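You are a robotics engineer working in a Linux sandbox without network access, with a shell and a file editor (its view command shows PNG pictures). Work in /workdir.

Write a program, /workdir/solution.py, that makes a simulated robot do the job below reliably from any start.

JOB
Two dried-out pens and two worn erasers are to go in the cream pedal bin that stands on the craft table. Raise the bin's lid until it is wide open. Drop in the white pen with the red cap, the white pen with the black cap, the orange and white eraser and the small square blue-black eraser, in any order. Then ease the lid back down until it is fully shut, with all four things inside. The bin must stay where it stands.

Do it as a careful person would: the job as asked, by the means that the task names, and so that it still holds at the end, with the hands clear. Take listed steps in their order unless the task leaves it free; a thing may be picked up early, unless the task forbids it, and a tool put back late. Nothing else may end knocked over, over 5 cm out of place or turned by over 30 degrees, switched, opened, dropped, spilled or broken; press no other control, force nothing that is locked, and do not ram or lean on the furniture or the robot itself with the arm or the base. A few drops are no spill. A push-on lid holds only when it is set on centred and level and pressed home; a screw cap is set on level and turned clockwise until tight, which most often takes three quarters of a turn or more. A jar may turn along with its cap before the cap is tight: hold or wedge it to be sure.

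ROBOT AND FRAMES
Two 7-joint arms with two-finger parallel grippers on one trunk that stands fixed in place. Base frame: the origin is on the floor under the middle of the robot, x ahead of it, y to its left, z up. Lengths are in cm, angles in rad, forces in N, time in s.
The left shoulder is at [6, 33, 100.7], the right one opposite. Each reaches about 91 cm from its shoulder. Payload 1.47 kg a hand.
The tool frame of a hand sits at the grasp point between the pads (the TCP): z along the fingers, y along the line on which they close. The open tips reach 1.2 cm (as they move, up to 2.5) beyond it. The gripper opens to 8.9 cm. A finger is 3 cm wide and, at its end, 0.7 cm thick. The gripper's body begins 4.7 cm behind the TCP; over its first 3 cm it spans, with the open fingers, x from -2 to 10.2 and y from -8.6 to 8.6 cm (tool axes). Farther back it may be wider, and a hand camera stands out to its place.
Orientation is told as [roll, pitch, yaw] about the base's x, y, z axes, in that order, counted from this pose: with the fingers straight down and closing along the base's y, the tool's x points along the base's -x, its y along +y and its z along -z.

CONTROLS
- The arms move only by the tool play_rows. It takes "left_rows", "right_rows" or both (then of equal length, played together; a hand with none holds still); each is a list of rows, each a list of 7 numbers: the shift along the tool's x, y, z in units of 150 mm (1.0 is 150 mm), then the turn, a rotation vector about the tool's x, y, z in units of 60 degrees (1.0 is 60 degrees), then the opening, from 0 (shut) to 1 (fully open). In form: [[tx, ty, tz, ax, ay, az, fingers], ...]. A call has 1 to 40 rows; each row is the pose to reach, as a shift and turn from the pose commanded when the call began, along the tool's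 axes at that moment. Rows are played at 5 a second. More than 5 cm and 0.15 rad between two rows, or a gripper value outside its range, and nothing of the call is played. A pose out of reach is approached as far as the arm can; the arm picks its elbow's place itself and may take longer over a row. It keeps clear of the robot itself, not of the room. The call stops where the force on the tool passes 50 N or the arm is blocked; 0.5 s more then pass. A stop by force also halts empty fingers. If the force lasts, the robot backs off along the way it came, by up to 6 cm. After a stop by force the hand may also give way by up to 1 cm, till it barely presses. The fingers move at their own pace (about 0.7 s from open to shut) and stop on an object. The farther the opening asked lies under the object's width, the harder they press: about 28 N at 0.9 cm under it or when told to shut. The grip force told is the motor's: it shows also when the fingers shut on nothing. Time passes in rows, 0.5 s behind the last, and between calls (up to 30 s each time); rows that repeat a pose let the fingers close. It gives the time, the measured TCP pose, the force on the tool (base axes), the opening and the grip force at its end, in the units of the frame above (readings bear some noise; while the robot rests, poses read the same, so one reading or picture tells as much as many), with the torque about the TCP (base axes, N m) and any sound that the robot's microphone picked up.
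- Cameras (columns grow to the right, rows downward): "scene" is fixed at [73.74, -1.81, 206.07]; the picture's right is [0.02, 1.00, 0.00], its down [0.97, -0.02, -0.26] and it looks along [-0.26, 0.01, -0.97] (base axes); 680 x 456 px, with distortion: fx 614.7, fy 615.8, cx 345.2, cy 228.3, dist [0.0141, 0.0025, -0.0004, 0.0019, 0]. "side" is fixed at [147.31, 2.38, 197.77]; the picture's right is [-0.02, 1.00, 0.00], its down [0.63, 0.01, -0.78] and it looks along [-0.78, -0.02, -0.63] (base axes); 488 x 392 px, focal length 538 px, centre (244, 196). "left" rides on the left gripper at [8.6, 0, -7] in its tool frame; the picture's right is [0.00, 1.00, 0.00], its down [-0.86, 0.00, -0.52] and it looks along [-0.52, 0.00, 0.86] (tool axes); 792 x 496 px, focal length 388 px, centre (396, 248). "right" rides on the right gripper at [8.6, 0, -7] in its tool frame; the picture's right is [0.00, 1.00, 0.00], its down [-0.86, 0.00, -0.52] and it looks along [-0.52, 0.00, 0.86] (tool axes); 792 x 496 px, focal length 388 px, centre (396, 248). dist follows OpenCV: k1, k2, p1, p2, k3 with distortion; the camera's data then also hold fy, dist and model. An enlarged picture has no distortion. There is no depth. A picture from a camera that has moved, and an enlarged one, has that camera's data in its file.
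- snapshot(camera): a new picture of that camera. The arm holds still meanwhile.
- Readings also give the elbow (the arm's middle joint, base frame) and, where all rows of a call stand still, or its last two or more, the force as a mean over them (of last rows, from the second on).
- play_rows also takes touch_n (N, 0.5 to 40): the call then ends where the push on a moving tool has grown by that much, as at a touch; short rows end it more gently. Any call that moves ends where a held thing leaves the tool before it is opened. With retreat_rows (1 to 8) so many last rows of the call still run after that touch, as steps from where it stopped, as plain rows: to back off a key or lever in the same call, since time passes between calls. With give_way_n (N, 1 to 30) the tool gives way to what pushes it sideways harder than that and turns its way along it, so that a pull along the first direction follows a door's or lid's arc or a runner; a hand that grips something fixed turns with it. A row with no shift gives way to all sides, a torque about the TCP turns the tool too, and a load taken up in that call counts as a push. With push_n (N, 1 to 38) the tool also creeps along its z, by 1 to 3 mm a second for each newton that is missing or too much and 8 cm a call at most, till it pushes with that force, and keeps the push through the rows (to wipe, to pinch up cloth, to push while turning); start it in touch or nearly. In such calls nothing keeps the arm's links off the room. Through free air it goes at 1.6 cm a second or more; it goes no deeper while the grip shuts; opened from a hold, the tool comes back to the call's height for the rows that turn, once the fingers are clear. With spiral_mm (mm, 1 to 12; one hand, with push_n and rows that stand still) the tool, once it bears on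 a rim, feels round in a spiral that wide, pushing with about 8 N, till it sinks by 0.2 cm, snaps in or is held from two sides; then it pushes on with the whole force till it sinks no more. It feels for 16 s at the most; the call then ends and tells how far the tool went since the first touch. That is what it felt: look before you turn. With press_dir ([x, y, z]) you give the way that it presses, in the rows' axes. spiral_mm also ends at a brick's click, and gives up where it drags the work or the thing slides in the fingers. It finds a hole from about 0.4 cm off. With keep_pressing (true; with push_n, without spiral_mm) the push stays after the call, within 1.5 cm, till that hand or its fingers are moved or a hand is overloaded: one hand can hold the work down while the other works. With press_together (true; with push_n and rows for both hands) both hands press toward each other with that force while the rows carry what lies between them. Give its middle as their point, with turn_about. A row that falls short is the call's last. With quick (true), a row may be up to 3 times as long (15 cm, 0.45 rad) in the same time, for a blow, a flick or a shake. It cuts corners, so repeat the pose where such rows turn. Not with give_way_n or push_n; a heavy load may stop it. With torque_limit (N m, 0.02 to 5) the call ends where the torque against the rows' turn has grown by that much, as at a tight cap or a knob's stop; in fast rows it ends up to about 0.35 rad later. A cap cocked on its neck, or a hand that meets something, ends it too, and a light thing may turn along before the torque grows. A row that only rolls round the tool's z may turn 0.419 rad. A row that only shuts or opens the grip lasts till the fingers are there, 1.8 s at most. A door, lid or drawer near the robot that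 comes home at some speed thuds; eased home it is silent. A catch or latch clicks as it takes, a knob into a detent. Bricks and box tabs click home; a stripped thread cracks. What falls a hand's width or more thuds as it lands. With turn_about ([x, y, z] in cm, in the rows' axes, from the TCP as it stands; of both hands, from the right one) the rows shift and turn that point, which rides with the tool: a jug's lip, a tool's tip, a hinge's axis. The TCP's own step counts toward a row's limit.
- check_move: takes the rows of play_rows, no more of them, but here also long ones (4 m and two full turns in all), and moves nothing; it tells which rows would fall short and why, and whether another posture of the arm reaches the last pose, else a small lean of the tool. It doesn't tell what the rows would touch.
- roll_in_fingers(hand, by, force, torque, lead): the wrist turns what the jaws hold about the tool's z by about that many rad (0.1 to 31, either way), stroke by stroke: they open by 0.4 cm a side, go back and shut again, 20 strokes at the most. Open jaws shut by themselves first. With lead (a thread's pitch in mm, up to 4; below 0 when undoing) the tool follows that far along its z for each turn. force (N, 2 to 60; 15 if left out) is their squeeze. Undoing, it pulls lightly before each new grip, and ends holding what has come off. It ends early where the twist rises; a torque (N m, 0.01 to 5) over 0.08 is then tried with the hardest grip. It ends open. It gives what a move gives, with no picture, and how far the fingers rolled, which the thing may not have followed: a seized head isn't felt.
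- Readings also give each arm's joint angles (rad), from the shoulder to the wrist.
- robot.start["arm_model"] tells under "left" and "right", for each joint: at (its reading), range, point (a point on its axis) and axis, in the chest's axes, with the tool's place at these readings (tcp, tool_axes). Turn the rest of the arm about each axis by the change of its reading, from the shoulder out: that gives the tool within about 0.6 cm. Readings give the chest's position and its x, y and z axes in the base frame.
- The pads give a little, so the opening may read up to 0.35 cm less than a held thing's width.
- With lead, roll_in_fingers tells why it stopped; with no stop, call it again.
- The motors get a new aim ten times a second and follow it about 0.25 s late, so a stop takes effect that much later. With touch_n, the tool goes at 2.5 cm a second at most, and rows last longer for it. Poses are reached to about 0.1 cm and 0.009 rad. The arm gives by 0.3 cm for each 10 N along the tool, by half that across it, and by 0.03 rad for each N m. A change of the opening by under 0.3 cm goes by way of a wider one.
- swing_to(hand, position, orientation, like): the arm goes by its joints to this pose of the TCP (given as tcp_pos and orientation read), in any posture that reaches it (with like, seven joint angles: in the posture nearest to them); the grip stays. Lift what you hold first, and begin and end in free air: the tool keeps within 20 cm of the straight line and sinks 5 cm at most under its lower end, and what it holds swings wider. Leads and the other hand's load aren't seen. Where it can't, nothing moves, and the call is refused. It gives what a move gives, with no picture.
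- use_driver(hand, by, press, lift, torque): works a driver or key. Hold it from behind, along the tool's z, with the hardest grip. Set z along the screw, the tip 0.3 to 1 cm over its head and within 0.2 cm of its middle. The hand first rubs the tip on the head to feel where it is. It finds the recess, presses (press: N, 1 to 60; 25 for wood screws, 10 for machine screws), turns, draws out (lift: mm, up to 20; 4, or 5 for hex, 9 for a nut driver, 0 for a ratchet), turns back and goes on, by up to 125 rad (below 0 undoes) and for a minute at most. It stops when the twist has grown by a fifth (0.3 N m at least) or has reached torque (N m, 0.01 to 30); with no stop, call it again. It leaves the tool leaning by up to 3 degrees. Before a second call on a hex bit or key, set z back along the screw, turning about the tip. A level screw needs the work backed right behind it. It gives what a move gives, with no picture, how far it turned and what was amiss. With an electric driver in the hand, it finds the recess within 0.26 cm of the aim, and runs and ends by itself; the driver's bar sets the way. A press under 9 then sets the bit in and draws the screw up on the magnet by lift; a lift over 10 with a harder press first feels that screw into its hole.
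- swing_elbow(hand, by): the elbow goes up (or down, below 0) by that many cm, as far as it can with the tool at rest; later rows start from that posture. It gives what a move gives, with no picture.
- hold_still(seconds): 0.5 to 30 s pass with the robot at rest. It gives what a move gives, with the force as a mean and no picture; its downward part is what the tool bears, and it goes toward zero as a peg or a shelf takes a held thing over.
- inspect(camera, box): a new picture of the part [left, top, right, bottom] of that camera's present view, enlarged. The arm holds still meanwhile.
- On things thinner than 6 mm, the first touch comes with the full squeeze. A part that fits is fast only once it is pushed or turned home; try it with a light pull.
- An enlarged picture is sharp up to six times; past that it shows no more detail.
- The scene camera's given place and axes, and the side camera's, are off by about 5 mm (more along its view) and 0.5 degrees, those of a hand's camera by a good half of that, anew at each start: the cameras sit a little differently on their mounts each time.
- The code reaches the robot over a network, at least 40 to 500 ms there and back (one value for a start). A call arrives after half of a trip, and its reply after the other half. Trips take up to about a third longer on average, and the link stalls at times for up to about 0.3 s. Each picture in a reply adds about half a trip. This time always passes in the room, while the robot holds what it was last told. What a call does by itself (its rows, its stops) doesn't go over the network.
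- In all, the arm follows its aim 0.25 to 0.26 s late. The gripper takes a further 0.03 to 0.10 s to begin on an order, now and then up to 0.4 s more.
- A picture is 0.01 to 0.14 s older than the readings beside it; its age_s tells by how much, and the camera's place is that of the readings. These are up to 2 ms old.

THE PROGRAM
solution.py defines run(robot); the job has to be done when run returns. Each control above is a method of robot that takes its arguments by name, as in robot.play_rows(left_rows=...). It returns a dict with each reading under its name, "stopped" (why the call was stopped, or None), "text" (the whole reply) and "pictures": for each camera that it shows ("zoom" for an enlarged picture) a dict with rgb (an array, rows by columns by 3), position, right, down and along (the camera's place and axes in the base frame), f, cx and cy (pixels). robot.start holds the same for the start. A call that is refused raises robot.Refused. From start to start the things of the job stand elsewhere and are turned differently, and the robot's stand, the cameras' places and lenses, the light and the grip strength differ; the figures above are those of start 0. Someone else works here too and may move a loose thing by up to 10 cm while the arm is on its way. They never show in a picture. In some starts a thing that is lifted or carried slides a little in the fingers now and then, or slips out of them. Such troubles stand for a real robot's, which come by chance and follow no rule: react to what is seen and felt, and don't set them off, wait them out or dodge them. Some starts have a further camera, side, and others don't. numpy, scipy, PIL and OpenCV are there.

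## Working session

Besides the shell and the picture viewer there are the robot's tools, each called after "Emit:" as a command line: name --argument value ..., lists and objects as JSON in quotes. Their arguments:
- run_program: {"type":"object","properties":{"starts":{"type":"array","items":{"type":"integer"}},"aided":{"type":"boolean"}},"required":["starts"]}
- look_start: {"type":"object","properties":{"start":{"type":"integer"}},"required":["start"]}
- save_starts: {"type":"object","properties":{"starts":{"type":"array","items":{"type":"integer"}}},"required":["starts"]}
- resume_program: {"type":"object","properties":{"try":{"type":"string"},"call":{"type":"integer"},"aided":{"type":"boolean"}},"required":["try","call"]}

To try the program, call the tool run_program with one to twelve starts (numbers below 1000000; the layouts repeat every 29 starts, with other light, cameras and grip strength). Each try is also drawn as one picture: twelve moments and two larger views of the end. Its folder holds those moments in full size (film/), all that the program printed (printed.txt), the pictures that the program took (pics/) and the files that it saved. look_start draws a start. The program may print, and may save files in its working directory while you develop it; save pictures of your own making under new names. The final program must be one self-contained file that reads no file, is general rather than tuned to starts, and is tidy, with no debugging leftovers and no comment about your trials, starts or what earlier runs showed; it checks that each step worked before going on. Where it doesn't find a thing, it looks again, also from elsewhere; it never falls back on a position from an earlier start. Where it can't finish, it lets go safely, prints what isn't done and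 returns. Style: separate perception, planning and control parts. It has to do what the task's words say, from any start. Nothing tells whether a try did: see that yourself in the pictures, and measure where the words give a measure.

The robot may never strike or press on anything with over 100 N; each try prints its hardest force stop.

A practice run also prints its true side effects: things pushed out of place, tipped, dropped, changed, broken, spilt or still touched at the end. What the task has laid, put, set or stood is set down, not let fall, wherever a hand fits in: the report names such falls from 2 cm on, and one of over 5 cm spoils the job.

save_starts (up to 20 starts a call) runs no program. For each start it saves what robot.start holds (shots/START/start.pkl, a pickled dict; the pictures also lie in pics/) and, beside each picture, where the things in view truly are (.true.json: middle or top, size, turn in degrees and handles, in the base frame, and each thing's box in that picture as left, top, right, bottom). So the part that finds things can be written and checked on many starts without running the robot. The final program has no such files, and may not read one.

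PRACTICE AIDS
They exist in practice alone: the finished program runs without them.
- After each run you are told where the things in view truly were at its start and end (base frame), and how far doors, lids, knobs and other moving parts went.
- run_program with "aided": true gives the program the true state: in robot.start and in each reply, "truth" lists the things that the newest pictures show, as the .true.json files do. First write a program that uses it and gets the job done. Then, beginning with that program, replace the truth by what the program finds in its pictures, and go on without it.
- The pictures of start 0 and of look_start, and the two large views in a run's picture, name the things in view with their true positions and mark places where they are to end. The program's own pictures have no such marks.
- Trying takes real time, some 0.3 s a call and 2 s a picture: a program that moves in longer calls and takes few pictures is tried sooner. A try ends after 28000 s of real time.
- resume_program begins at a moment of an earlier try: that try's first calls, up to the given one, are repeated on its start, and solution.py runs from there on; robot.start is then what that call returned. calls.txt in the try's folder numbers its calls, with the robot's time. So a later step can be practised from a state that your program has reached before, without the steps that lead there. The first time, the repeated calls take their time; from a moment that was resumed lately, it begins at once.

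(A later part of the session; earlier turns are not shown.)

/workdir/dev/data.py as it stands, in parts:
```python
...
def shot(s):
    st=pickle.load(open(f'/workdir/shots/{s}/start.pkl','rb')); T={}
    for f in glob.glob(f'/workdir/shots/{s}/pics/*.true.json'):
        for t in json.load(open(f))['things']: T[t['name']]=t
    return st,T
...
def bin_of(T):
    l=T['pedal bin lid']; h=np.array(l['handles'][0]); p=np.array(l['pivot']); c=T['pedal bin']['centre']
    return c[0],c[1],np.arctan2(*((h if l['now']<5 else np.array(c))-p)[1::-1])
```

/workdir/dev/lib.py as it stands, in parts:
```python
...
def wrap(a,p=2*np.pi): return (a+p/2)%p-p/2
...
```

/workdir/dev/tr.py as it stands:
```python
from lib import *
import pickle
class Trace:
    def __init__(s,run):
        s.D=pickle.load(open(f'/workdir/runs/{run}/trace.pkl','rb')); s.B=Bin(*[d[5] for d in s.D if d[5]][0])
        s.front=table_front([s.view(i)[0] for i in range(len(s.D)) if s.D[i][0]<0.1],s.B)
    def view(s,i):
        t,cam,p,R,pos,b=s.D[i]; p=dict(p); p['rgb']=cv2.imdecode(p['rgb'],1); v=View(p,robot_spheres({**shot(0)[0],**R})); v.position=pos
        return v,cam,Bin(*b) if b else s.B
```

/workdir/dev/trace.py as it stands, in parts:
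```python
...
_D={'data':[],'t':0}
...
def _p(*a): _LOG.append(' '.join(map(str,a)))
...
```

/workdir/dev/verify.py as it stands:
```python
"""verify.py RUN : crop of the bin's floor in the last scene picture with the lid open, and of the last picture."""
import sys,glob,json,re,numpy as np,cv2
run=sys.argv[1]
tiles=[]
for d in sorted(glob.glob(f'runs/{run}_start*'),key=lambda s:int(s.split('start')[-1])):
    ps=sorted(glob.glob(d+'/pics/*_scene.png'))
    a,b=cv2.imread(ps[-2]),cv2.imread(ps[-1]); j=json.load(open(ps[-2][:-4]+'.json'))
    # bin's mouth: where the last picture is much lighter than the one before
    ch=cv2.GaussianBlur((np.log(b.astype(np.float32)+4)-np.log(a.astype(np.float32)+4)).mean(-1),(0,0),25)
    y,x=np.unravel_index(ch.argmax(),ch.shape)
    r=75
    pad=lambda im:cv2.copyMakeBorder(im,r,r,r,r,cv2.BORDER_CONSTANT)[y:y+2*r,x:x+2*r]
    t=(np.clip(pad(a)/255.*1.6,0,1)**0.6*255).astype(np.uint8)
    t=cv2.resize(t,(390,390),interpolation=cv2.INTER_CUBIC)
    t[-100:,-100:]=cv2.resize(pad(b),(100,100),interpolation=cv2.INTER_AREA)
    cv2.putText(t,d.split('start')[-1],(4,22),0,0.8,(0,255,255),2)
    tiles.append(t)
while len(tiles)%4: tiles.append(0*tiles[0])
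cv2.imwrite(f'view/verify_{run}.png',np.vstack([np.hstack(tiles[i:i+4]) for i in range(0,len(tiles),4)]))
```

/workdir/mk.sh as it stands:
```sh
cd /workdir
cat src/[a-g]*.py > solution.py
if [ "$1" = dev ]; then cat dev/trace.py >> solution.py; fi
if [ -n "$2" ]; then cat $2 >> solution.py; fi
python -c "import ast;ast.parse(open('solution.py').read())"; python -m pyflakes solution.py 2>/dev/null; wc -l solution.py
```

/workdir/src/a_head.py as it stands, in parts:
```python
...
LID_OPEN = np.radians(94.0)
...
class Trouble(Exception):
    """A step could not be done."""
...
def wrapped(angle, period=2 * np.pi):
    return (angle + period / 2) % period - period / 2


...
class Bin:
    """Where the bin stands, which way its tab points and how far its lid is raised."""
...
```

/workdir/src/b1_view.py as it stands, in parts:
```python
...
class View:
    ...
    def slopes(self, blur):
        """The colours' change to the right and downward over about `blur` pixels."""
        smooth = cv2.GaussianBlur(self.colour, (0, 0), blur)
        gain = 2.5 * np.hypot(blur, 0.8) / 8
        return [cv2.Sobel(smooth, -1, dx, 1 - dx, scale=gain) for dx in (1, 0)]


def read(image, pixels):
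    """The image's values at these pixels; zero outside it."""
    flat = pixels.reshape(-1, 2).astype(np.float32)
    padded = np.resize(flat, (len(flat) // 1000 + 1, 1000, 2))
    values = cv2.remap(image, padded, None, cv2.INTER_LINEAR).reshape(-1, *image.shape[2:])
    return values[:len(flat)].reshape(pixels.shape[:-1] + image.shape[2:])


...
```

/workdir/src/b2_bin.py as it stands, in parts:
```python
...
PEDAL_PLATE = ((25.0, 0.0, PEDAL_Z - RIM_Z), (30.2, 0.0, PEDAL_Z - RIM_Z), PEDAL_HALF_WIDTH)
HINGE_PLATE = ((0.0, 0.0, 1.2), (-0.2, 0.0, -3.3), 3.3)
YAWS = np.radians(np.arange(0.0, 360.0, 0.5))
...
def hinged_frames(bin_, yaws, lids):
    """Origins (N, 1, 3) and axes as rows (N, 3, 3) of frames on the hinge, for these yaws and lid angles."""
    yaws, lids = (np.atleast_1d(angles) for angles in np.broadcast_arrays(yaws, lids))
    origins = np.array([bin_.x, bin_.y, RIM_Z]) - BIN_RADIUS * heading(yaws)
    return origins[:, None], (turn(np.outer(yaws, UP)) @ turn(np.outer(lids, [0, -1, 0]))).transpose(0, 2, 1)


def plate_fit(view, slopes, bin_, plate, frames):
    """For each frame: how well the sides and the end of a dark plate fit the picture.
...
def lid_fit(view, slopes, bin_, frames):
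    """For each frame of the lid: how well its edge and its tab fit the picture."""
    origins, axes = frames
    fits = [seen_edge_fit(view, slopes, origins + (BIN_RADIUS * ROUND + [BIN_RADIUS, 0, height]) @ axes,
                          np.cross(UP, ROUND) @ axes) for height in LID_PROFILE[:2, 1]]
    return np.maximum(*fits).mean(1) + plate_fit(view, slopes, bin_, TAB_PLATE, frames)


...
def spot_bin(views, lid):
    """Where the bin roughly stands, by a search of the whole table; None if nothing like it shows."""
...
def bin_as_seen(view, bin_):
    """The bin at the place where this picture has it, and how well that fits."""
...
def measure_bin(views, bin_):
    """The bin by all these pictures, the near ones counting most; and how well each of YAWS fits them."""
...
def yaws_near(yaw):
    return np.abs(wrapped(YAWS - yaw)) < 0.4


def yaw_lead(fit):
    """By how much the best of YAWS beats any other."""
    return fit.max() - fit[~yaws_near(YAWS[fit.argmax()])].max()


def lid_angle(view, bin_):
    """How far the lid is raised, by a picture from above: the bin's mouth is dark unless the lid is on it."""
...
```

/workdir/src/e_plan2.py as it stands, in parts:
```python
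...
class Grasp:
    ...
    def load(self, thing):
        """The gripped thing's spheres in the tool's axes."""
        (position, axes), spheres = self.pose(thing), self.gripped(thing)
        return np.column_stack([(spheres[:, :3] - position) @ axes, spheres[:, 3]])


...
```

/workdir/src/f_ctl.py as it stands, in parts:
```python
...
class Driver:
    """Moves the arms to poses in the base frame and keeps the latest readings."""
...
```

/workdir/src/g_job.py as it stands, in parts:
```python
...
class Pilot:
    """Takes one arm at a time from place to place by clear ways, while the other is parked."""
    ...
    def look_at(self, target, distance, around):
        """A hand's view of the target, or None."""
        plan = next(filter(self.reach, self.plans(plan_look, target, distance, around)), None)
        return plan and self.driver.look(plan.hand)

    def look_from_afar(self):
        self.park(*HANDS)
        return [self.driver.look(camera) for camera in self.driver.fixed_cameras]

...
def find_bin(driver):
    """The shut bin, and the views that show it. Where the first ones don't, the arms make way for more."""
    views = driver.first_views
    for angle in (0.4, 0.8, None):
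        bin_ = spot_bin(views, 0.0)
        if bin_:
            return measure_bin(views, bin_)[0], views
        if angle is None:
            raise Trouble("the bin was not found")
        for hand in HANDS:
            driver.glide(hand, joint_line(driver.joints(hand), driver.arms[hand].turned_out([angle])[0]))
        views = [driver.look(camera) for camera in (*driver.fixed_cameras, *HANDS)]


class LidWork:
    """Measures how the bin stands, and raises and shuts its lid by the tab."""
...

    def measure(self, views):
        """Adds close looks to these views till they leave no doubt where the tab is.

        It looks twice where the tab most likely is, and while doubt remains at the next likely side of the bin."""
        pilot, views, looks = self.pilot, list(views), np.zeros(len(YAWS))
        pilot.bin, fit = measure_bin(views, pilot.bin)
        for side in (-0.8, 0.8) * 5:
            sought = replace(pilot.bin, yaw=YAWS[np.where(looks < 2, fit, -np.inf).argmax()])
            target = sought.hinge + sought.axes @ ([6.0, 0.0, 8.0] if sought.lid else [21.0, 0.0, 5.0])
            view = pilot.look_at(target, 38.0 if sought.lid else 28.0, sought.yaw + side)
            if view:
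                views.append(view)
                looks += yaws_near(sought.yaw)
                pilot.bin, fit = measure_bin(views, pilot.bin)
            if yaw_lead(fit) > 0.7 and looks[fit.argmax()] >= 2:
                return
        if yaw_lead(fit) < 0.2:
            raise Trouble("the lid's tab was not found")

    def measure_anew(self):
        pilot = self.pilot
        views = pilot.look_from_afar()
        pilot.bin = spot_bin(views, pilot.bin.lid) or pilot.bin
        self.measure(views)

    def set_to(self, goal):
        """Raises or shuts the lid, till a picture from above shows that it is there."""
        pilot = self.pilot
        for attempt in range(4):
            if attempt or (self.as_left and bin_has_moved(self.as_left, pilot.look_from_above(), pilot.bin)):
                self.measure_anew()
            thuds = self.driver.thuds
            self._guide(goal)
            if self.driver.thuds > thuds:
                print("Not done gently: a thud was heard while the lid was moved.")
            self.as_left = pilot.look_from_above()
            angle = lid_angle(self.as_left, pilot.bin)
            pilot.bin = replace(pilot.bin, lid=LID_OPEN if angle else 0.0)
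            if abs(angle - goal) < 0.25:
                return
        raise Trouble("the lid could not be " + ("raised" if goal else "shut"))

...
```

```bash
cd /workdir; python - <<'E'
p='src/g_job.py'; s=open(p).read()
s=s.replace('''            return measure_bin(views, bin_)[0], views
''','''            return bin_, views
''').replace('''"""The shut bin, and the views that show it.''','''"""Where the shut bin stands, and the views that show it.''').replace("Where the first ones don't, the arms make way for more.","If the first don't, the arms make way for more.")
open(p,'w').write(s)
E
cd dev; cat > t_y5.py <<'E'
from tr import *
part=int(sys.argv[1]); R=[]
for r in sorted(glob.glob('/workdir/runs/*/trace.pkl'))[part::2]:
    j=r.split('/')[-2]; t=Trace(j); s=int(j.split('start')[1]); tb=Bin(*bin_of(shot(s%29)[1]))
    idx=[i for i,d in enumerate(t.D) if d[1]=='scene' and d[5] and d[5][3]>0]
    if len(idx)<3: continue
    v,c,b=t.view(idx[1]); a=lid_angle(v,b)
    vs=[v]+[t.view(i)[0] for i,d in enumerate(t.D) if d[1]=='side' and d[5] and d[5][3]>0][:1]
    sp=spot_bin(vs,LID_OPEN) or b
    m,fit=measure_bin(vs,sp); m1,fit1=measure_bin(vs[:1],sp)
    R.append((s,np.degrees(a),np.degrees(wrap(m.yaw-tb.yaw)),yaw_lead(fit),np.degrees(wrap(m1.yaw-tb.yaw)),yaw_lead(fit1)))
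R=np.array(R); print(len(R)); print(np.percentile(R[:,1:],[0,2,10,50,90,100],axis=0).round(2))
E
export OMP_NUM_THREADS=1; time (python t_y5.py 0 & python t_y5.py 1; wait)
```

```text
48
[[ 8.7000e+01 -1.3994e+02  0.0000e+00 -2.2410e+01  0.0000e+00]
 [ 8.7940e+01 -2.9460e+01  2.0000e-02 -1.8820e+01  4.0000e-02]
 [ 9.3000e+01 -1.3300e+00  1.3000e-01 -7.5600e+00  8.0000e-02]
 [ 9.4000e+01  1.1000e-01  7.5000e-01 -4.0000e-02  4.5000e-01]
 [ 9.5000e+01  9.7000e-01  1.3100e+00  1.2900e+00  6.8000e-01]
 [ 9.8000e+01  9.6320e+01  1.6500e+00  7.5980e+01  7.7000e-01]]
50
[[ 9.0000e+01 -1.3946e+02  2.0000e-02 -2.2130e+01  3.0000e-02]
 [ 9.1960e+01 -5.0500e+00  1.0000e-01 -1.9540e+01  4.0000e-02]
 [ 9.3000e+01 -1.5200e+00  3.4000e-01 -3.7800e+00  8.0000e-02]
 [ 9.4000e+01 -9.0000e-02  8.5000e-01 -1.6000e-01  5.3000e-01]
 [ 9.5000e+01  1.1800e+00  1.2800e+00  7.1000e-01  7.3000e-01]
 [ 9.8000e+01  3.4300e+00  1.6000e+00  3.0000e+00  8.4000e-01]]
real	0m32.652s
user	0m58.730s
sys	0m4.749s
```

```bash
cd /workdir; grep -l ANEW runs/*/log.txt; cd dev; cat > t_y6.py <<'E'
from tr import *
import tr
part=int(sys.argv[1]); R=[]
def curves(v,b):
    seen=bin_as_seen(v,b)[0]; sl,level=v.slopes(1.2),hinged_frames(seen,YAWS,0.0)
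    return np.array([lid_fit(v,sl,seen,hinged_frames(seen,YAWS,LID_OPEN)),plate_fit(v,sl,seen,PEDAL_PLATE,level),plate_fit(v,sl,seen,HINGE_PLATE,level)])
for r in sorted(glob.glob('/workdir/runs/*/trace.pkl'))[part::2]:
    j=r.split('/')[-2]; t=Trace(j); s=int(j.split('start')[1]); tb=Bin(*bin_of(shot(s%29)[1]))
    idx=[i for i,d in enumerate(t.D) if d[1]=='scene' and d[5] and d[5][3]>0]
    if len(idx)<3: continue
    v,c,b=t.view(idx[1])
    vs=[v]+[t.view(i)[0] for i,d in enumerate(t.D) if d[1]=='side' and d[5] and d[5][3]>0][:1]
    sp=spot_bin(vs,LID_OPEN); 
    R.append((s,tb.yaw,[curves(v,sp or b) for v in vs],sp and np.hypot(sp.x-tb.x,sp.y-tb.y)))
pickle.dump(R,open(f'/tmp/y6_{part}.pkl','wb'))
E
export OMP_NUM_THREADS=1; python t_y6.py 0 & python t_y6.py 1; wait; python - <<'E'
import pickle,numpy as np
R=pickle.load(open('/tmp/y6_0.pkl','rb'))+pickle.load(open('/tmp/y6_1.pkl','rb'))
Y=np.radians(np.arange(0,360,.5)); wr=lambda a:(a+np.pi)%(2*np.pi)-np.pi
print([(r[0],r[3]) for r in R if r[3] is None or r[3]>2])
for w in ([1,0,0],[1,1,0],[1,1,1]):
  for n in (1,2):
    M=[]
    for s,yaw,cs,_ in R:
        tot=sum(np.array(w)@c for c in cs[:n]); off=np.abs(wr(Y-yaw)); M.append((round(float(tot[off<.15].max()-tot[off>.4].max()),2),s%29))
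    M.sort(); print(w,n,sum(m[0]<0 for m in M),M[:10])
E
```

```text
[]
[1, 0, 0] 1 4 [(-0.12, 6), (-0.04, 23), (-0.02, 11), (-0.02, 11), (0.01, 6), (0.02, 22), (0.03, 1), (0.03, 1), (0.03, 6), (0.03, 15)]
[1, 0, 0] 2 3 [(-0.24, 6), (-0.21, 6), (-0.04, 22), (0.02, 23), (0.03, 1), (0.03, 6), (0.11, 7), (0.11, 20), (0.17, 19), (0.23, 1)]
[1, 1, 0] 1 6 [(-0.16, 6), (-0.08, 11), (-0.07, 23), (-0.06, 6), (-0.06, 15), (-0.04, 6), (0.0, 11), (0.0, 11), (0.02, 23), (0.03, 1)]
[1, 1, 0] 2 2 [(-0.21, 6), (-0.18, 6), (0.03, 1), (0.14, 19), (0.18, 24), (0.22, 20), (0.29, 1), (0.37, 22), (0.41, 7), (0.42, 18)]
[1, 1, 1] 1 8 [(-0.2, 6), (-0.08, 11), (-0.07, 23), (-0.06, 6), (-0.04, 6), (-0.04, 25), (-0.03, 17), (-0.03, 17), (0.0, 11), (0.0, 11)]
[1, 1, 1] 2 2 [(-0.4, 6), (-0.27, 6), (0.02, 1), (0.14, 19), (0.14, 24), (0.19, 1), (0.25, 20), (0.42, 18), (0.45, 27), (0.46, 20)]
```

```bash
cd /workdir; python - <<'E'
p='src/g_job.py'; s=open(p).read()
s=s.replace('''            return bin_, views
''','''            return measure_bin(views, bin_)[0], views
''').replace('''"""Where the shut bin stands, and the views that show it. If the first don't, the arms make way for more.''','''"""The shut bin, and the views that show it. Where the first ones don't, the arms make way for more.''')
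old=s[s.index('    def measure(self, views):'):s.index('    def set_to(self, goal):')]
new='''    def measure(self, views):
        """Adds close looks to these views till they leave no doubt where the tab is.

        It looks twice where the tab most likely is, and while doubt remains at the next likely side of the bin."""
        pilot, views, sought, looks = self.pilot, list(views), self.pilot.bin, np.zeros(len(YAWS))
        for side in (-0.8, 0.8) * 5:
            target = sought.hinge + sought.axes @ ([6.0, 0.0, 8.0] if sought.lid else [21.0, 0.0, 5.0])
            view = pilot.look_at(target, 38.0 if sought.lid else 28.0, sought.yaw + side)
            if view:
                views.append(view)
                looks += yaws_near(sought.yaw)
            pilot.bin, fit = measure_bin(views, pilot.bin)
            if yaw_lead(fit) > 0.7 and looks[fit.argmax()] >= 2:
                return
            sought = replace(pilot.bin, yaw=YAWS[np.where(looks < 2, fit, -np.inf).argmax()])
        if yaw_lead(fit) < 0.2:
            raise Trouble("the lid's tab was not found")

    def measure_anew(self):
        pilot = self.pilot
        views = pilot.look_from_afar()
        pilot.bin = replace(spot_bin(views, pilot.bin.lid) or pilot.bin, yaw=pilot.bin.yaw)
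        self.measure(views)

'''
s=s.replace(old,new); open(p,'w').write(s)
E
cat > dev/x_wrong.py <<'E'

# test: no side camera; a strong false lead for the opposite yaw; measure again with the lid open
_mb=measure_bin; _yf=yaw_fit; _W={}
def yaw_fit(view,bin_):
    f=_yf(view,bin_)
    if view is _W.get('scene'): f=f+_W['bias']
    return f
_fb=find_bin
def find_bin(driver):
    b,views=_fb(driver); fit=_mb(views,b)[1]
    _W['scene']=views[0]; _W['bias']=(yaw_lead(fit)+0.35)*np.exp(-(wrapped(YAWS-b.yaw-np.pi)/0.05)**2)
    b2=_mb(views,b)[0]; _p('FIRST %.0f -> %.0f'%(np.degrees(b.yaw),np.degrees(b2.yaw))); return b2,views
def measure_bin(views,b):
    r=_mb(views,b); _p('[%.0f l%.2f]'%(np.degrees(r[0].yaw),yaw_lead(r[1]))); return r
_run2=run
def run(robot):
    robot.start['pictures'].pop('side',None)
    try:
        driver=Driver(robot); bin_,views=find_bin(driver); pilot=Pilot(driver,bin_); lid=LidWork(pilot)
        lid.measure(views); lid.set_to(LID_OPEN); lid.measure_anew(); lid.set_to(0.0)
    except Exception: print(traceback.format_exc())
    print(' '.join(_LOG)); pickle.dump(_D['data'],open('trace_x.pkl','wb'))
E
sh mk.sh dev dev/x_wrong.py
```

```text
2140 solution.py
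```

Emit:
run_program --starts '[179,19,3,6,21,17]'

```text
start 179: the program ran to its end; ended at 228 s after 101 calls; force stops 0; side effects: none; picture: runs/062_start179/film.png
truly, at the start (base frame, cm): pedal bin lid middle [53.2, -11.2, 112.3], turned to -0.0 degrees (shut 0.0, open 94.0); eraser middle [44.9, 31.3, 76.6], turned -4.0 degrees; pedal bin middle [53.3, -11.2, 93.2], turned -83.0 degrees; navy eraser block middle [56.4, -34.4, 76.6], turned 66.0 degrees; black fine liner middle [37.1, -24.7, 76.6], turned 0.0 degrees; red fine liner middle [36.0, 26.4, 76.6], turned 0.0 degrees
truly, at the end (base frame, cm): pedal bin lid middle [53.2, -11.2, 112.3], turned to -0.0 degrees (shut 0.0, open 94.0); eraser middle [44.9, 31.3, 76.6], turned -4.0 degrees; pedal bin middle [53.3, -11.2, 93.2], turned -83.0 degrees; navy eraser block middle [56.4, -34.4, 76.6], turned 66.0 degrees; black fine liner middle [37.1, -24.7, 76.6], turned 0.0 degrees; red fine liner middle [36.0, 26.4, 76.6], turned 0.0 degrees
truly, parts that move: pedal bin lid turns from 0 (shut) to 94 (open) degrees: -0 at the start, -0 to 94 on the way, -0 at the end; pedal turns from 0 (shut) to 6 (open) degrees: -0 at the start, -0 to -0 on the way, -0 at the end
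[185 l0.34] FIRST 185 -> 5 L(62,-11) [5 l0.29] L(62,-10) [5 l0.39] L(45,-12) [5 l0.03] L(45,-12) [187 l0.15] L(47,-16) [187 l0.45] L(46,-16) [187 l0.61] L(45,-9) [187 l1.06] BIN 53.43 -11.15 yaw 187.3 (+90: -82.7) n=10 
ARC left c2.2 0>94 t=115 seen 91 AFAR L(60,-10) [187 l0.23] L(60,-10) [187 l0.63] L(60,-13) [187 l0.66] L(59,-14) [187 l0.92] BIN 53.67 -11.17 yaw 186.6 (+90: -83.4) n=16 ANEW 
ARC right c1.9 94>0 t=218 seen 0

start 19: the program ran to its end; ended at 181 s after 76 calls; force stops 0; side effects: none; picture: runs/062_start19/film.png
truly, at the start (base frame, cm): pedal bin lid middle [58.3, 7.2, 112.3], turned to -0.0 degrees (shut 0.0, open 94.0); eraser middle [67.9, 23.6, 76.6], turned 175.0 degrees; pedal bin middle [58.3, 7.1, 93.2], turned 178.0 degrees; navy eraser block middle [65.8, -30.3, 76.6], turned 62.0 degrees; black fine liner middle [57.1, -14.7, 76.6], turned 0.0 degrees; red fine liner middle [56.0, 36.4, 76.6], turned 0.0 degrees
truly, at the end (base frame, cm): pedal bin lid middle [58.3, 7.2, 112.3], turned to -0.0 degrees (shut 0.0, open 94.0); eraser middle [67.9, 23.6, 76.6], turned 175.0 degrees; pedal bin middle [58.3, 7.1, 93.2], turned 178.0 degrees; navy eraser block middle [65.8, -30.3, 76.6], turned 62.0 degrees; black fine liner middle [57.1, -14.7, 76.6], turned 0.0 degrees; red fine liner middle [56.0, 36.4, 76.6], turned 0.0 degrees
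truly, parts that move: pedal bin lid turns from 0 (shut) to 94 (open) degrees: -0 at the start, -0 to 94 on the way, -0 at the end; pedal turns from 0 (shut) to 6 (open) degrees: -0 at the start, -0 to -0 on the way, -0 at the end
[270 l0.03] FIRST 270 -> 89 L(58,16) [88 l0.96] L(59,16) [88 l1.31] BIN 58.32 6.97 yaw 88.1 (+90: 178.1) n=5 
ARC right c0.9 0>94 t=74 seen 93 AFAR L(58,-0) [88 l0.97] L(58,0) [87 l1.27] BIN 58.50 7.05 yaw 86.9 (+90: 176.9) n=9 ANEW 
ARC right c0.9 94>0 t=168 seen 0

start 3: the program ran to its end; ended at 206 s after 98 calls; force stops 0; side effects: none; picture: runs/062_start3/film.png
truly, at the start (base frame, cm): pedal bin lid middle [53.7, 4.9, 112.3], turned to -0.0 degrees (shut 0.0, open 94.0); eraser middle [44.4, 42.0, 76.6], turned 177.0 degrees; pedal bin middle [53.8, 4.9, 93.2], turned -85.0 degrees; navy eraser block middle [45.9, -31.1, 76.6], turned 143.0 degrees; black fine liner middle [37.1, -19.7, 76.6], turned 0.0 degrees; red fine liner middle [36.0, 31.4, 76.6], turned 0.0 degrees
truly, at the end (base frame, cm): pedal bin lid middle [53.7, 4.9, 112.3], turned to -0.0 degrees (shut 0.0, open 94.0); eraser middle [44.4, 42.0, 76.6], turned 177.0 degrees; pedal bin middle [53.8, 4.9, 93.2], turned -85.0 degrees; navy eraser block middle [45.9, -31.1, 76.6], turned 143.0 degrees; black fine liner middle [37.1, -19.7, 76.6], turned 0.0 degrees; red fine liner middle [36.0, 31.4, 76.6], turned 0.0 degrees
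truly, parts that move: pedal bin lid turns from 0 (shut) to 94 (open) degrees: -0 at the start, -0 to 94 on the way, -0 at the end; pedal turns from 0 (shut) to 6 (open) degrees: -0 at the start, -0 to -0 on the way, -0 at the end
[185 l0.44] FIRST 185 -> 5 L(62,6) [5 l0.15] L(62,6) [5 l0.31] L(45,4) [185 l0.21] L(45,4) [185 l0.64] L(46,1) [186 l0.81] BIN 53.68 5.00 yaw 185.7 (+90: -84.3) n=8 
ARC left c1.8 0>94 t=110 seen 96 AFAR L(60,6) [184 l0.58] L(60,6) [184 l0.94] BIN 53.52 5.46 yaw 183.7 (+90: -86.3) n=12 ANEW 
ARC left c1.4 94>0 t=195 seen 0

start 6: the program ran to its end; ended at 199 s after 84 calls; force stops 0; side effects: none; picture: runs/062_start6/film.png
truly, at the start (base frame, cm): pedal bin lid middle [50.8, -4.8, 112.3], turned to -0.0 degrees (shut 0.0, open 94.0); eraser middle [32.0, -0.7, 76.6], turned 151.0 degrees; pedal bin middle [50.8, -4.7, 93.2], turned 9.0 degrees; navy eraser block middle [42.8, -28.7, 76.6], turned -174.0 degrees; black fine liner middle [37.1, -29.7, 76.6], turned 0.0 degrees; red fine liner middle [36.0, 21.4, 76.6], turned 0.0 degrees
truly, at the end (base frame, cm): pedal bin lid middle [50.8, -4.8, 112.3], turned to -0.0 degrees (shut 0.0, open 94.0); eraser middle [32.0, -0.7, 76.6], turned 151.0 degrees; pedal bin middle [50.8, -4.7, 93.2], turned 9.0 degrees; navy eraser block middle [42.8, -28.7, 76.6], turned -174.0 degrees; black fine liner middle [37.1, -29.7, 76.6], turned 0.0 degrees; red fine liner middle [36.0, 21.4, 76.6], turned 0.0 degrees
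truly, parts that move: pedal bin lid turns from 0 (shut) to 94 (open) degrees: -0 at the start, -0 to 94 on the way, -0 at the end; pedal turns from 0 (shut) to 6 (open) degrees: -0 at the start, -0 to -0 on the way, -0 at the end
[279 l0.63] FIRST 279 -> 99 L(50,4) [99 l0.00] L(49,4) [279 l0.09] L(52,-13) [279 l0.62] L(52,-13) [279 l0.96] BIN 50.79 -4.68 yaw 279.3 (+90: 9.3) n=7 
ARC left c1.0 0>94 t=94 seen 95 AFAR L(50,1) [280 l0.17] L(50,2) [280 l0.96] BIN 50.80 -4.69 yaw 279.6 (+90: 9.6) n=11 ANEW 
ARC left c0.8 94>0 t=186 seen 0

start 21: the program ran to its end; ended at 201 s after 87 calls; force stops 0; side effects: none; picture: runs/062_start21/film.png
truly, at the start (base frame, cm): pedal bin lid middle [52.9, 5.8, 112.3], turned to -0.0 degrees (shut 0.0, open 94.0); eraser middle [45.8, 41.6, 76.6], turned 58.0 degrees; pedal bin middle [52.9, 5.7, 93.2], turned -173.0 degrees; navy eraser block middle [43.7, -23.3, 76.6], turned 13.0 degrees; black fine liner middle [37.1, -19.7, 76.6], turned 0.0 degrees; red fine liner middle [36.0, 31.4, 76.6], turned 0.0 degrees
truly, at the end (base frame, cm): pedal bin lid middle [52.9, 5.8, 112.3], turned to -0.0 degrees (shut 0.0, open 94.0); eraser middle [45.8, 41.6, 76.6], turned 58.0 degrees; pedal bin middle [52.9, 5.7, 93.2], turned -173.0 degrees; navy eraser block middle [43.7, -23.3, 76.6], turned 13.0 degrees; black fine liner middle [37.1, -19.7, 76.6], turned 0.0 degrees; red fine liner middle [36.0, 31.4, 76.6], turned 0.0 degrees
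truly, parts that move: pedal bin lid turns from 0 (shut) to 94 (open) degrees: -0 at the start, -0 to 94 on the way, -0 at the end; pedal turns from 0 (shut) to 6 (open) degrees: -0 at the start, -0 to -0 on the way, -0 at the end
[98 l0.48] FIRST 98 -> 278 L(54,-3) [278 l0.12] L(54,-3) [98 l0.58] L(51,14) [98 l0.98] L(51,14) [97 l1.25] BIN 52.59 5.50 yaw 97.3 (+90: -172.7) n=7 
ARC right c0.9 0>94 t=86 seen 94 AFAR L(54,-0) [97 l1.35] L(54,-1) [97 l1.44] BIN 52.99 5.16 yaw 97.1 (+90: -172.9) n=11 ANEW 
ARC right c0.7 94>0 t=186 seen 0

start 17: the program ran to its end; ended at 190 s after 87 calls; force stops 0; side effects: none; picture: runs/062_start17/film.png
truly, at the start (base frame, cm): pedal bin lid middle [59.9, -30.0, 112.3], turned to -0.0 degrees (shut 0.0, open 94.0); eraser middle [63.5, -13.4, 76.6], turned 17.0 degrees; pedal bin middle [60.0, -30.0, 93.2], turned -90.0 degrees; navy eraser block middle [47.1, -51.5, 76.6], turned 123.0 degrees; black fine liner middle [42.1, -49.7, 76.6], turned 0.0 degrees; red fine liner middle [41.0, 1.4, 76.6], turned 0.0 degrees; pedal middle [45.0, -30.0, 79.9], turned to -0.0 degrees (shut 0.0, open 6.0)
truly, at the end (base frame, cm): pedal bin lid middle [59.9, -30.0, 112.3], turned to -0.0 degrees (shut 0.0, open 94.0); eraser middle [63.5, -13.4, 76.6], turned 17.0 degrees; pedal bin middle [60.0, -30.0, 93.2], turned -90.0 degrees; navy eraser block middle [47.1, -51.5, 76.6], turned 123.0 degrees; black fine liner middle [42.1, -49.7, 76.6], turned 0.0 degrees; red fine liner middle [41.0, 1.4, 76.6], turned 0.0 degrees
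truly, parts that move: pedal bin lid turns from 0 (shut) to 94 (open) degrees: -0 at the start, -0 to 94 on the way, -0 at the end; pedal turns from 0 (shut) to 6 (open) degrees: -0 at the start, -0 to -0 on the way, -0 at the end
[181 l0.44] FIRST 181 -> 1 L(69,-30) [1 l0.41] L(69,-30) [1 l0.36] L(51,-30) [181 l0.13] L(52,-30) [181 l0.62] L(52,-33) [181 l1.04] BIN 60.04 -29.84 yaw 180.8 (+90: -89.2) n=8 
ARC right c4.7 0>94 t=90 seen 90 AFAR L(66,-31) [182 l0.36] L(66,-30) [182 l0.54] L(65,-26) [182 l0.80] BIN 59.85 -30.08 yaw 181.6 (+90: -88.4) n=13 ANEW 
ARC right c4.1 94>0 t=179 seen 0
```

```bash
cd /workdir; sh mk.sh; cp solution.py dev/old/solution_v12.py; rm -rf dev/old/src_v12; cp -r src dev/old/src_v12; sh mk.sh dev; python dev/verify.py 059
```

```text
2054 solution.py
2118 solution.py
```

Emit:
run_program --starts '[186,187,188,189,190,191,192,193,194,195,196,197]'

```text
start 186: the program ran to its end; ended at 394 s after 138 calls; force stops 0; side effects: none; picture: runs/063_start186/film.png
truly, at the start (base frame, cm): pedal bin lid middle [54.4, -2.1, 112.3], turned to -0.0 degrees (shut 0.0, open 94.0); eraser middle [46.6, 25.5, 76.6], turned -134.0 degrees; pedal bin middle [54.4, -2.0, 93.2], turned -12.0 degrees; navy eraser block middle [43.1, -38.1, 76.6], turned 33.0 degrees; black fine liner middle [37.1, -29.7, 76.6], turned 0.0 degrees; red fine liner middle [36.0, 21.4, 76.6], turned 0.0 degrees
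truly, at the end (base frame, cm): pedal bin lid middle [54.4, -2.1, 112.3], turned to -0.0 degrees (shut 0.0, open 94.0); eraser middle [57.2, -2.9, 79.7], turned -8.0 degrees; pedal bin middle [54.4, -2.0, 93.2], turned -12.0 degrees; navy eraser block middle [55.4, -2.3, 81.3], turned -95.0 degrees
truly, parts that move: pedal bin lid turns from 0 (shut) to 94 (open) degrees: -0 at the start, -0 to 94 on the way, -0 at the end; pedal turns from 0 (shut) to 6 (open) degrees: -0 at the start, -0 to -0 on the way, -0 at the end; heat tool switch slides from 0 (shut) to 8 (open) mm: 0 at the start, 0 to 0 on the way, 0 at the end; stamping platform lid turns from 0 (shut) to 115 (open) degrees: -0.2 at the start, -0.2 to -0.2 on the way, -0.2 at the end
Done: all four things are in the bin and its lid is shut.

start 187: the program ran to its end; ended at 415 s after 155 calls; force stops 0; side effects: none; picture: runs/063_start187/film.png
truly, at the start (base frame, cm): pedal bin lid middle [49.8, -0.9, 112.3], turned to -0.0 degrees (shut 0.0, open 94.0); eraser middle [43.7, 31.2, 76.6], turned -63.0 degrees; pedal bin middle [49.8, -1.0, 93.2], turned -173.0 degrees; navy eraser block middle [35.5, -36.4, 76.6], turned 89.0 degrees; black fine liner middle [32.1, -24.7, 76.6], turned 0.0 degrees; red fine liner middle [31.0, 26.4, 76.6], turned 0.0 degrees
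truly, at the end (base frame, cm): pedal bin lid middle [49.8, -0.9, 112.3], turned to -0.0 degrees (shut 0.0, open 94.0); eraser middle [51.2, -1.8, 79.0], turned 45.0 degrees; pedal bin middle [49.8, -1.0, 93.2], turned -173.0 degrees; navy eraser block middle [41.5, -2.5, 79.5], turned -75.0 degrees; black fine liner middle [42.3, 2.2, 79.0], turned -33.0 degrees; red fine liner middle [48.2, -0.3, 79.0], turned -51.0 degrees
truly, parts that move: pedal bin lid turns from 0 (shut) to 94 (open) degrees: -0 at the start, -0 to 94 on the way, -0 at the end; pedal turns from 0 (shut) to 6 (open) degrees: -0 at the start, -0 to -0 on the way, -0 at the end; heat tool switch slides from 0 (shut) to 8 (open) mm: 0 at the start, 0 to 0 on the way, 0 at the end
Done: all four things are in the bin and its lid is shut.

start 188: the program ran to its end; ended at 630 s after 208 calls; force stops 0; side effects: none; picture: runs/063_start188/film.png
truly, at the start (base frame, cm): pedal bin lid middle [59.2, -6.4, 112.3], turned to -0.0 degrees (shut 0.0, open 94.0); eraser middle [40.4, 21.8, 76.6], turned 9.0 degrees; pedal bin middle [59.1, -6.4, 93.2], turned 95.0 degrees; navy eraser block middle [60.2, -31.8, 76.6], turned 90.0 degrees; black fine liner middle [42.1, -19.7, 76.6], turned 0.0 degrees; red fine liner middle [41.0, 31.4, 76.6], turned 0.0 degrees
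truly, at the end (base frame, cm): pedal bin lid middle [59.2, -6.3, 112.3], turned to -0.0 degrees (shut 0.0, open 94.0); eraser middle [63.2, -11.9, 79.0], turned 157.0 degrees; pedal bin middle [59.1, -6.3, 93.2], turned 96.0 degrees; navy eraser block middle [61.2, -5.7, 79.0], turned -161.0 degrees
truly, parts that move: pedal bin lid turns from 0 (shut) to 94 (open) degrees: -0 at the start, -0 to 94 on the way, -0 at the end; pedal turns from 0 (shut) to 6 (open) degrees: -0 at the start, -0 to -0 on the way, -0 at the end; stamping platform lid turns from 0 (shut) to 115 (open) degrees: -0.2 at the start, -0.2 to -0.2 on the way, -0.2 at the end; heat tool switch slides from 0 (shut) to 8 (open) mm: 0 at the start, 0 to 0 on the way, 0 at the end; stamp cleaner pump slides from 0 (shut) to 6 (open) mm: -0 at the start, -0 to -0 on the way, -0 at the end; seal press lever turns from 24 (shut) to 0 (open) degrees: 24 at the start, 24 to 24 on the way, 24 at the end; tag punch lever turns from 24 (shut) to 0 (open) degrees: 24 at the start, 24 to 24 on the way, 24 at the end
The blue-black eraser has slipped out of the fingers.
Done: all four things are in the bin and its lid is shut.

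start 189: the program ran to its end; ended at 503 s after 180 calls; force stops 0; side effects: none; picture: runs/063_start189/film.png
truly, at the start (base frame, cm): pedal bin lid middle [58.8, 2.4, 112.3], turned to -0.0 degrees (shut 0.0, open 94.0); eraser middle [40.7, 22.2, 76.6], turned -1.0 degrees; pedal bin middle [58.7, 2.4, 93.2], turned 83.0 degrees; navy eraser block middle [51.0, -23.7, 76.6], turned 94.0 degrees; black fine liner middle [42.1, -19.7, 76.6], turned 0.0 degrees; red fine liner middle [41.0, 31.4, 76.6], turned 0.0 degrees
truly, at the end (base frame, cm): pedal bin lid middle [58.8, 2.4, 112.3], turned to -0.0 degrees (shut 0.0, open 94.0); eraser middle [58.2, 3.4, 79.0], turned 77.0 degrees; pedal bin middle [58.7, 2.4, 93.2], turned 83.0 degrees; navy eraser block middle [63.7, 6.0, 79.0], turned 163.0 degrees
truly, parts that move: pedal bin lid turns from 0 (shut) to 94 (open) degrees: -0 at the start, -0 to 94 on the way, -0 at the end; pedal turns from 0 (shut) to 6 (open) degrees: -0 at the start, -0 to -0 on the way, -0 at the end; stamping platform lid turns from 0 (shut) to 115 (open) degrees: -0.2 at the start, -0.2 to -0.2 on the way, -0.2 at the end; stamp cleaner pump slides from 0 (shut) to 6 (open) mm: -0 at the start, -0 to -0 on the way, -0 at the end; heat tool switch slides from 0 (shut) to 8 (open) mm: 0 at the start, 0 to 0 on the way, 0 at the end
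Done: all four things are in the bin and its lid is shut.

start 190: the program ran to its end; ended at 385 s after 132 calls; force stops 0; side effects: none; picture: runs/063_start190/film.png
truly, at the start (base frame, cm): pedal bin lid middle [64.9, -5.0, 112.3], turned to -0.0 degrees (shut 0.0, open 94.0); eraser middle [46.6, 8.8, 76.6], turned 153.0 degrees; pedal bin middle [65.0, -5.0, 93.2], turned -90.0 degrees; navy eraser block middle [45.0, -13.6, 76.6], turned -72.0 degrees; black fine liner middle [47.1, -24.7, 76.6], turned 0.0 degrees; red fine liner middle [46.0, 26.4, 76.6], turned 0.0 degrees
truly, at the end (base frame, cm): pedal bin lid middle [64.9, -5.0, 112.3], turned to -0.0 degrees (shut 0.0, open 94.0); eraser middle [66.2, -1.0, 79.0], turned -153.0 degrees; pedal bin middle [65.0, -5.0, 93.2], turned -90.0 degrees; navy eraser block middle [71.2, 2.1, 79.8], turned -149.0 degrees; black fine liner middle [69.0, -6.2, 79.0], turned -70.0 degrees; red fine liner middle [66.9, -2.8, 79.0], turned 115.0 degrees
truly, parts that move: pedal bin lid turns from 0 (shut) to 94 (open) degrees: -0 at the start, -0 to 94 on the way, -0 at the end; pedal turns from 0 (shut) to 6 (open) degrees: -0 at the start, -0 to -0 on the way, -0 at the end; heat tool switch slides from 0 (shut) to 8 (open) mm: 0 at the start, 0 to 0 on the way, 0 at the end; stamp cleaner pump slides from 0 (shut) to 6 (open) mm: -0 at the start, -0 to -0 on the way, -0 at the end
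Done: all four things are in the bin and its lid is shut.

start 191: the program ran to its end; ended at 346 s after 126 calls; force stops 0; side effects: none; picture: runs/063_start191/film.png
truly, at the start (base frame, cm): pedal bin lid middle [59.9, -30.0, 112.3], turned to -0.0 degrees (shut 0.0, open 94.0); eraser middle [63.5, -13.4, 76.6], turned 17.0 degrees; pedal bin middle [60.0, -30.0, 93.2], turned -90.0 degrees; navy eraser block middle [47.1, -51.5, 76.6], turned 123.0 degrees; black fine liner middle [42.1, -49.7, 76.6], turned 0.0 degrees; red fine liner middle [41.0, 1.4, 76.6], turned 0.0 degrees; pedal middle [45.0, -30.0, 79.9], turned to -0.0 degrees (shut 0.0, open 6.0)
truly, at the end (base frame, cm): pedal bin lid middle [59.9, -30.0, 112.3], turned to -0.0 degrees (shut 0.0, open 94.0); eraser middle [50.8, -28.9, 79.0], turned -111.0 degrees; pedal bin middle [60.0, -30.0, 93.2], turned -90.0 degrees; navy eraser block middle [55.8, -28.3, 79.0], turned -143.0 degrees; black fine liner middle [59.6, -26.8, 79.7], turned -1.0 degrees; red fine liner middle [59.5, -30.4, 79.0], turned -71.0 degrees
truly, parts that move: pedal bin lid turns from 0 (shut) to 94 (open) degrees: -0 at the start, -0 to 94 on the way, -0 at the end; pedal turns from 0 (shut) to 6 (open) degrees: -0 at the start, -0 to -0 on the way, -0 at the end; heat tool switch slides from 0 (shut) to 8 (open) mm: 0 at the start, 0 to 0 on the way, 0 at the end; stamp cleaner pump slides from 0 (shut) to 6 (open) mm: -0 at the start, -0 to -0 on the way, -0 at the end
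Done: all four things are in the bin and its lid is shut.

start 192: the program ran to its end; ended at 452 s after 146 calls; force stops 0; side effects: none; picture: runs/063_start192/film.png
truly, at the start (base frame, cm): pedal bin lid middle [48.4, -0.9, 112.3], turned to -0.0 degrees (shut 0.0, open 94.0); eraser middle [47.6, 40.0, 76.6], turned -116.0 degrees; pedal bin middle [48.4, -0.8, 93.2], turned -8.0 degrees; navy eraser block middle [41.8, -42.5, 76.6], turned 84.0 degrees; black fine liner middle [37.1, -24.7, 76.6], turned 0.0 degrees; red fine liner middle [36.0, 26.4, 76.6], turned 0.0 degrees
truly, at the end (base frame, cm): pedal bin lid middle [48.4, -0.9, 112.3], turned to -0.0 degrees (shut 0.0, open 94.0); eraser middle [51.6, 7.6, 79.0], turned -18.0 degrees; pedal bin middle [48.4, -0.8, 93.2], turned -8.0 degrees; navy eraser block middle [48.2, -0.8, 79.0], turned 169.0 degrees
truly, parts that move: pedal bin lid turns from 0 (shut) to 94 (open) degrees: -0 at the start, -0 to 94 on the way, -0 at the end; pedal turns from 0 (shut) to 6 (open) degrees: -0 at the start, -0 to -0 on the way, -0 at the end; stamping platform lid turns from 0 (shut) to 115 (open) degrees: -0.2 at the start, -0.2 to -0.2 on the way, -0.2 at the end; heat tool switch slides from 0 (shut) to 8 (open) mm: 0 at the start, 0 to 0 on the way, 0 at the end; stamp cleaner pump slides from 0 (shut) to 6 (open) mm: -0 at the start, -0 to -0 on the way, -0 at the end
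Done: all four things are in the bin and its lid is shut.

start 193: the program ran to its end; ended at 416 s after 148 calls; force stops 0; side effects: none; picture: runs/063_start193/film.png
truly, at the start (base frame, cm): pedal bin lid middle [58.3, 7.2, 112.3], turned to -0.0 degrees (shut 0.0, open 94.0); eraser middle [67.9, 23.6, 76.6], turned 175.0 degrees; pedal bin middle [58.3, 7.1, 93.2], turned 178.0 degrees; navy eraser block middle [65.8, -30.3, 76.6], turned 62.0 degrees; black fine liner middle [57.1, -14.7, 76.6], turned 0.0 degrees; red fine liner middle [56.0, 36.4, 76.6], turned 0.0 degrees
truly, at the end (base frame, cm): pedal bin lid middle [58.3, 7.2, 112.3], turned to -0.0 degrees (shut 0.0, open 94.0); eraser middle [58.7, 8.1, 79.0], turned 144.0 degrees; pedal bin middle [58.3, 7.1, 93.2], turned 178.0 degrees; navy eraser block middle [65.6, 7.0, 79.8], turned -95.0 degrees; black fine liner middle [63.5, 2.4, 79.0], turned -55.0 degrees; red fine liner middle [61.9, 9.6, 79.0], turned -169.0 degrees
truly, parts that move: pedal bin lid turns from 0 (shut) to 94 (open) degrees: -0 at the start, -0 to 94 on the way, -0 at the end; pedal turns from 0 (shut) to 6 (open) degrees: -0 at the start, -0 to -0 on the way, -0 at the end; stamping platform lid turns from 0 (shut) to 115 (open) degrees: -0.2 at the start, -0.2 to -0.2 on the way, -0.2 at the end; heat tool switch slides from 0 (shut) to 8 (open) mm: 0 at the start, 0 to 0 on the way, 0 at the end; stamp cleaner pump slides from 0 (shut) to 6 (open) mm: -0 at the start, -0 to -0 on the way, -0 at the end
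Done: all four things are in the bin and its lid is shut.

start 194: the program ran to its end; ended at 556 s after 177 calls; force stops 0; side effects: none; picture: runs/063_start194/film.png
truly, at the start (base frame, cm): pedal bin lid middle [62.1, 10.1, 112.3], turned to -0.0 degrees (shut 0.0, open 94.0); eraser middle [41.5, 20.5, 76.6], turned -135.0 degrees; pedal bin middle [62.0, 10.1, 93.2], turned 105.0 degrees; navy eraser block middle [46.2, -24.2, 76.6], turned 108.0 degrees; black fine liner middle [47.1, -14.7, 76.6], turned 0.0 degrees; red fine liner middle [46.0, 36.4, 76.6], turned 0.0 degrees
truly, at the end (base frame, cm): pedal bin lid middle [62.1, 10.1, 112.3], turned to -0.0 degrees (shut 0.0, open 94.0); eraser middle [56.7, 5.5, 79.0], turned 34.0 degrees; pedal bin middle [62.0, 10.1, 93.2], turned 105.0 degrees
truly, parts that move: pedal bin lid turns from 0 (shut) to 94 (open) degrees: -0 at the start, -0 to 94 on the way, -0 at the end; pedal turns from 0 (shut) to 6 (open) degrees: -0 at the start, -0 to -0 on the way, -0 at the end; heat tool switch slides from 0 (shut) to 8 (open) mm: 0 at the start, 0 to 0 on the way, 0 at the end
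The blue-black eraser has slipped out of the fingers.
Done: all four things are in the bin and its lid is shut.

start 195: the program ran to its end; ended at 438 s after 152 calls; force stops 0; side effects: none; picture: runs/063_start195/film.png
truly, at the start (base frame, cm): pedal bin lid middle [52.9, 5.8, 112.3], turned to -0.0 degrees (shut 0.0, open 94.0); eraser middle [45.8, 41.6, 76.6], turned 58.0 degrees; pedal bin middle [52.9, 5.7, 93.2], turned -173.0 degrees; navy eraser block middle [43.7, -23.3, 76.6], turned 13.0 degrees; black fine liner middle [37.1, -19.7, 76.6], turned 0.0 degrees; red fine liner middle [36.0, 31.4, 76.6], turned 0.0 degrees
truly, at the end (base frame, cm): pedal bin lid middle [52.9, 5.8, 112.3], turned to -0.0 degrees (shut 0.0, open 94.0); eraser middle [55.8, 12.6, 79.0], turned -11.0 degrees; pedal bin middle [52.9, 5.7, 93.2], turned -173.0 degrees; navy eraser block middle [55.4, 7.5, 79.0], turned -7.0 degrees; black fine liner middle [46.9, -0.7, 79.0], turned 50.0 degrees; red fine liner middle [53.5, -1.1, 79.0], turned 73.0 degrees
truly, parts that move: pedal bin lid turns from 0 (shut) to 94 (open) degrees: -0 at the start, -0 to 94 on the way, -0 at the end; pedal turns from 0 (shut) to 6 (open) degrees: -0 at the start, -0 to -0 on the way, -0 at the end; heat tool switch slides from 0 (shut) to 8 (open) mm: 0 at the start, 0 to 0 on the way, 0 at the end; stamping platform lid turns from 0 (shut) to 115 (open) degrees: -0.2 at the start, -0.2 to -0.2 on the way, -0.2 at the end
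Done: all four things are in the bin and its lid is shut.

start 196: the program ran to its end; ended at 428 s after 144 calls; force stops 0; side effects: none; picture: runs/063_start196/film.png
truly, at the start (base frame, cm): pedal bin lid middle [43.6, 4.9, 112.3], turned to -0.0 degrees (shut 0.0, open 94.0); eraser middle [43.7, 28.8, 76.6], turned -151.0 degrees; pedal bin middle [43.6, 4.8, 93.2], turned 178.0 degrees; navy eraser block middle [49.7, -33.6, 76.6], turned -78.0 degrees; black fine liner middle [37.1, -19.7, 76.6], turned 0.0 degrees; red fine liner middle [36.0, 31.4, 76.6], turned 0.0 degrees
truly, at the end (base frame, cm): pedal bin lid middle [43.6, 4.9, 112.3], turned to -0.0 degrees (shut 0.0, open 94.0); eraser middle [43.4, 4.8, 79.0], turned 93.0 degrees; pedal bin middle [43.6, 4.8, 93.2], turned 178.0 degrees; navy eraser block middle [45.1, 3.0, 80.1], turned -136.0 degrees; black fine liner middle [51.0, 6.4, 79.0], turned -5.0 degrees; red fine liner middle [46.1, 6.1, 79.0], turned 13.0 degrees
truly, parts that move: pedal bin lid turns from 0 (shut) to 94 (open) degrees: -0 at the start, -0 to 94 on the way, -0 at the end; pedal turns from 0 (shut) to 6 (open) degrees: -0 at the start, -0 to -0 on the way, -0 at the end; heat tool switch slides from 0 (shut) to 8 (open) mm: 0 at the start, 0 to 0 on the way, 0 at the end; stamp cleaner pump slides from 0 (shut) to 6 (open) mm: -0 at the start, -0 to -0 on the way, -0 at the end; seal press lever turns from 24 (shut) to 0 (open) degrees: 24 at the start, 24 to 24 on the way, 24 at the end
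Done: all four things are in the bin and its lid is shut.

start 197: the program ran to its end; ended at 415 s after 143 calls; force stops 0; side effects: none; picture: runs/063_start197/film.png
truly, at the start (base frame, cm): pedal bin lid middle [52.9, -1.3, 112.3], turned to -0.0 degrees (shut 0.0, open 94.0); eraser middle [46.9, 16.5, 76.6], turned 110.0 degrees; pedal bin middle [52.9, -1.2, 93.2], turned -2.0 degrees; navy eraser block middle [36.7, -37.0, 76.6], turned -71.0 degrees; black fine liner middle [37.1, -24.7, 76.6], turned 0.0 degrees; red fine liner middle [36.0, 26.4, 76.6], turned 0.0 degrees
truly, at the end (base frame, cm): pedal bin lid middle [52.9, -1.3, 112.3], turned to -0.0 degrees (shut 0.0, open 94.0); eraser middle [53.4, 1.0, 79.0], turned 4.0 degrees; pedal bin middle [52.9, -1.2, 93.2], turned -2.0 degrees; navy eraser block middle [53.2, -3.4, 79.0], turned -131.0 degrees; black fine liner middle [54.8, -5.2, 79.0], turned 136.0 degrees; red fine liner middle [60.4, -4.6, 79.0], turned 156.0 degrees
truly, parts that move: pedal bin lid turns from 0 (shut) to 94 (open) degrees: -0 at the start, -0 to 94 on the way, -0 at the end; pedal turns from 0 (shut) to 6 (open) degrees: -0 at the start, -0 to -0 on the way, -0 at the end; stamping platform lid turns from 0 (shut) to 115 (open) degrees: -0.2 at the start, -0.2 to -0.2 on the way, -0.2 at the end; heat tool switch slides from 0 (shut) to 8 (open) mm: 0 at the start, 0 to 0 on the way, 0 at the end; stamp cleaner pump slides from 0 (shut) to 6 (open) mm: -0 at the start, -0 to -0 on the way, -0 at the end
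Done: all four things are in the bin and its lid is shut.
```

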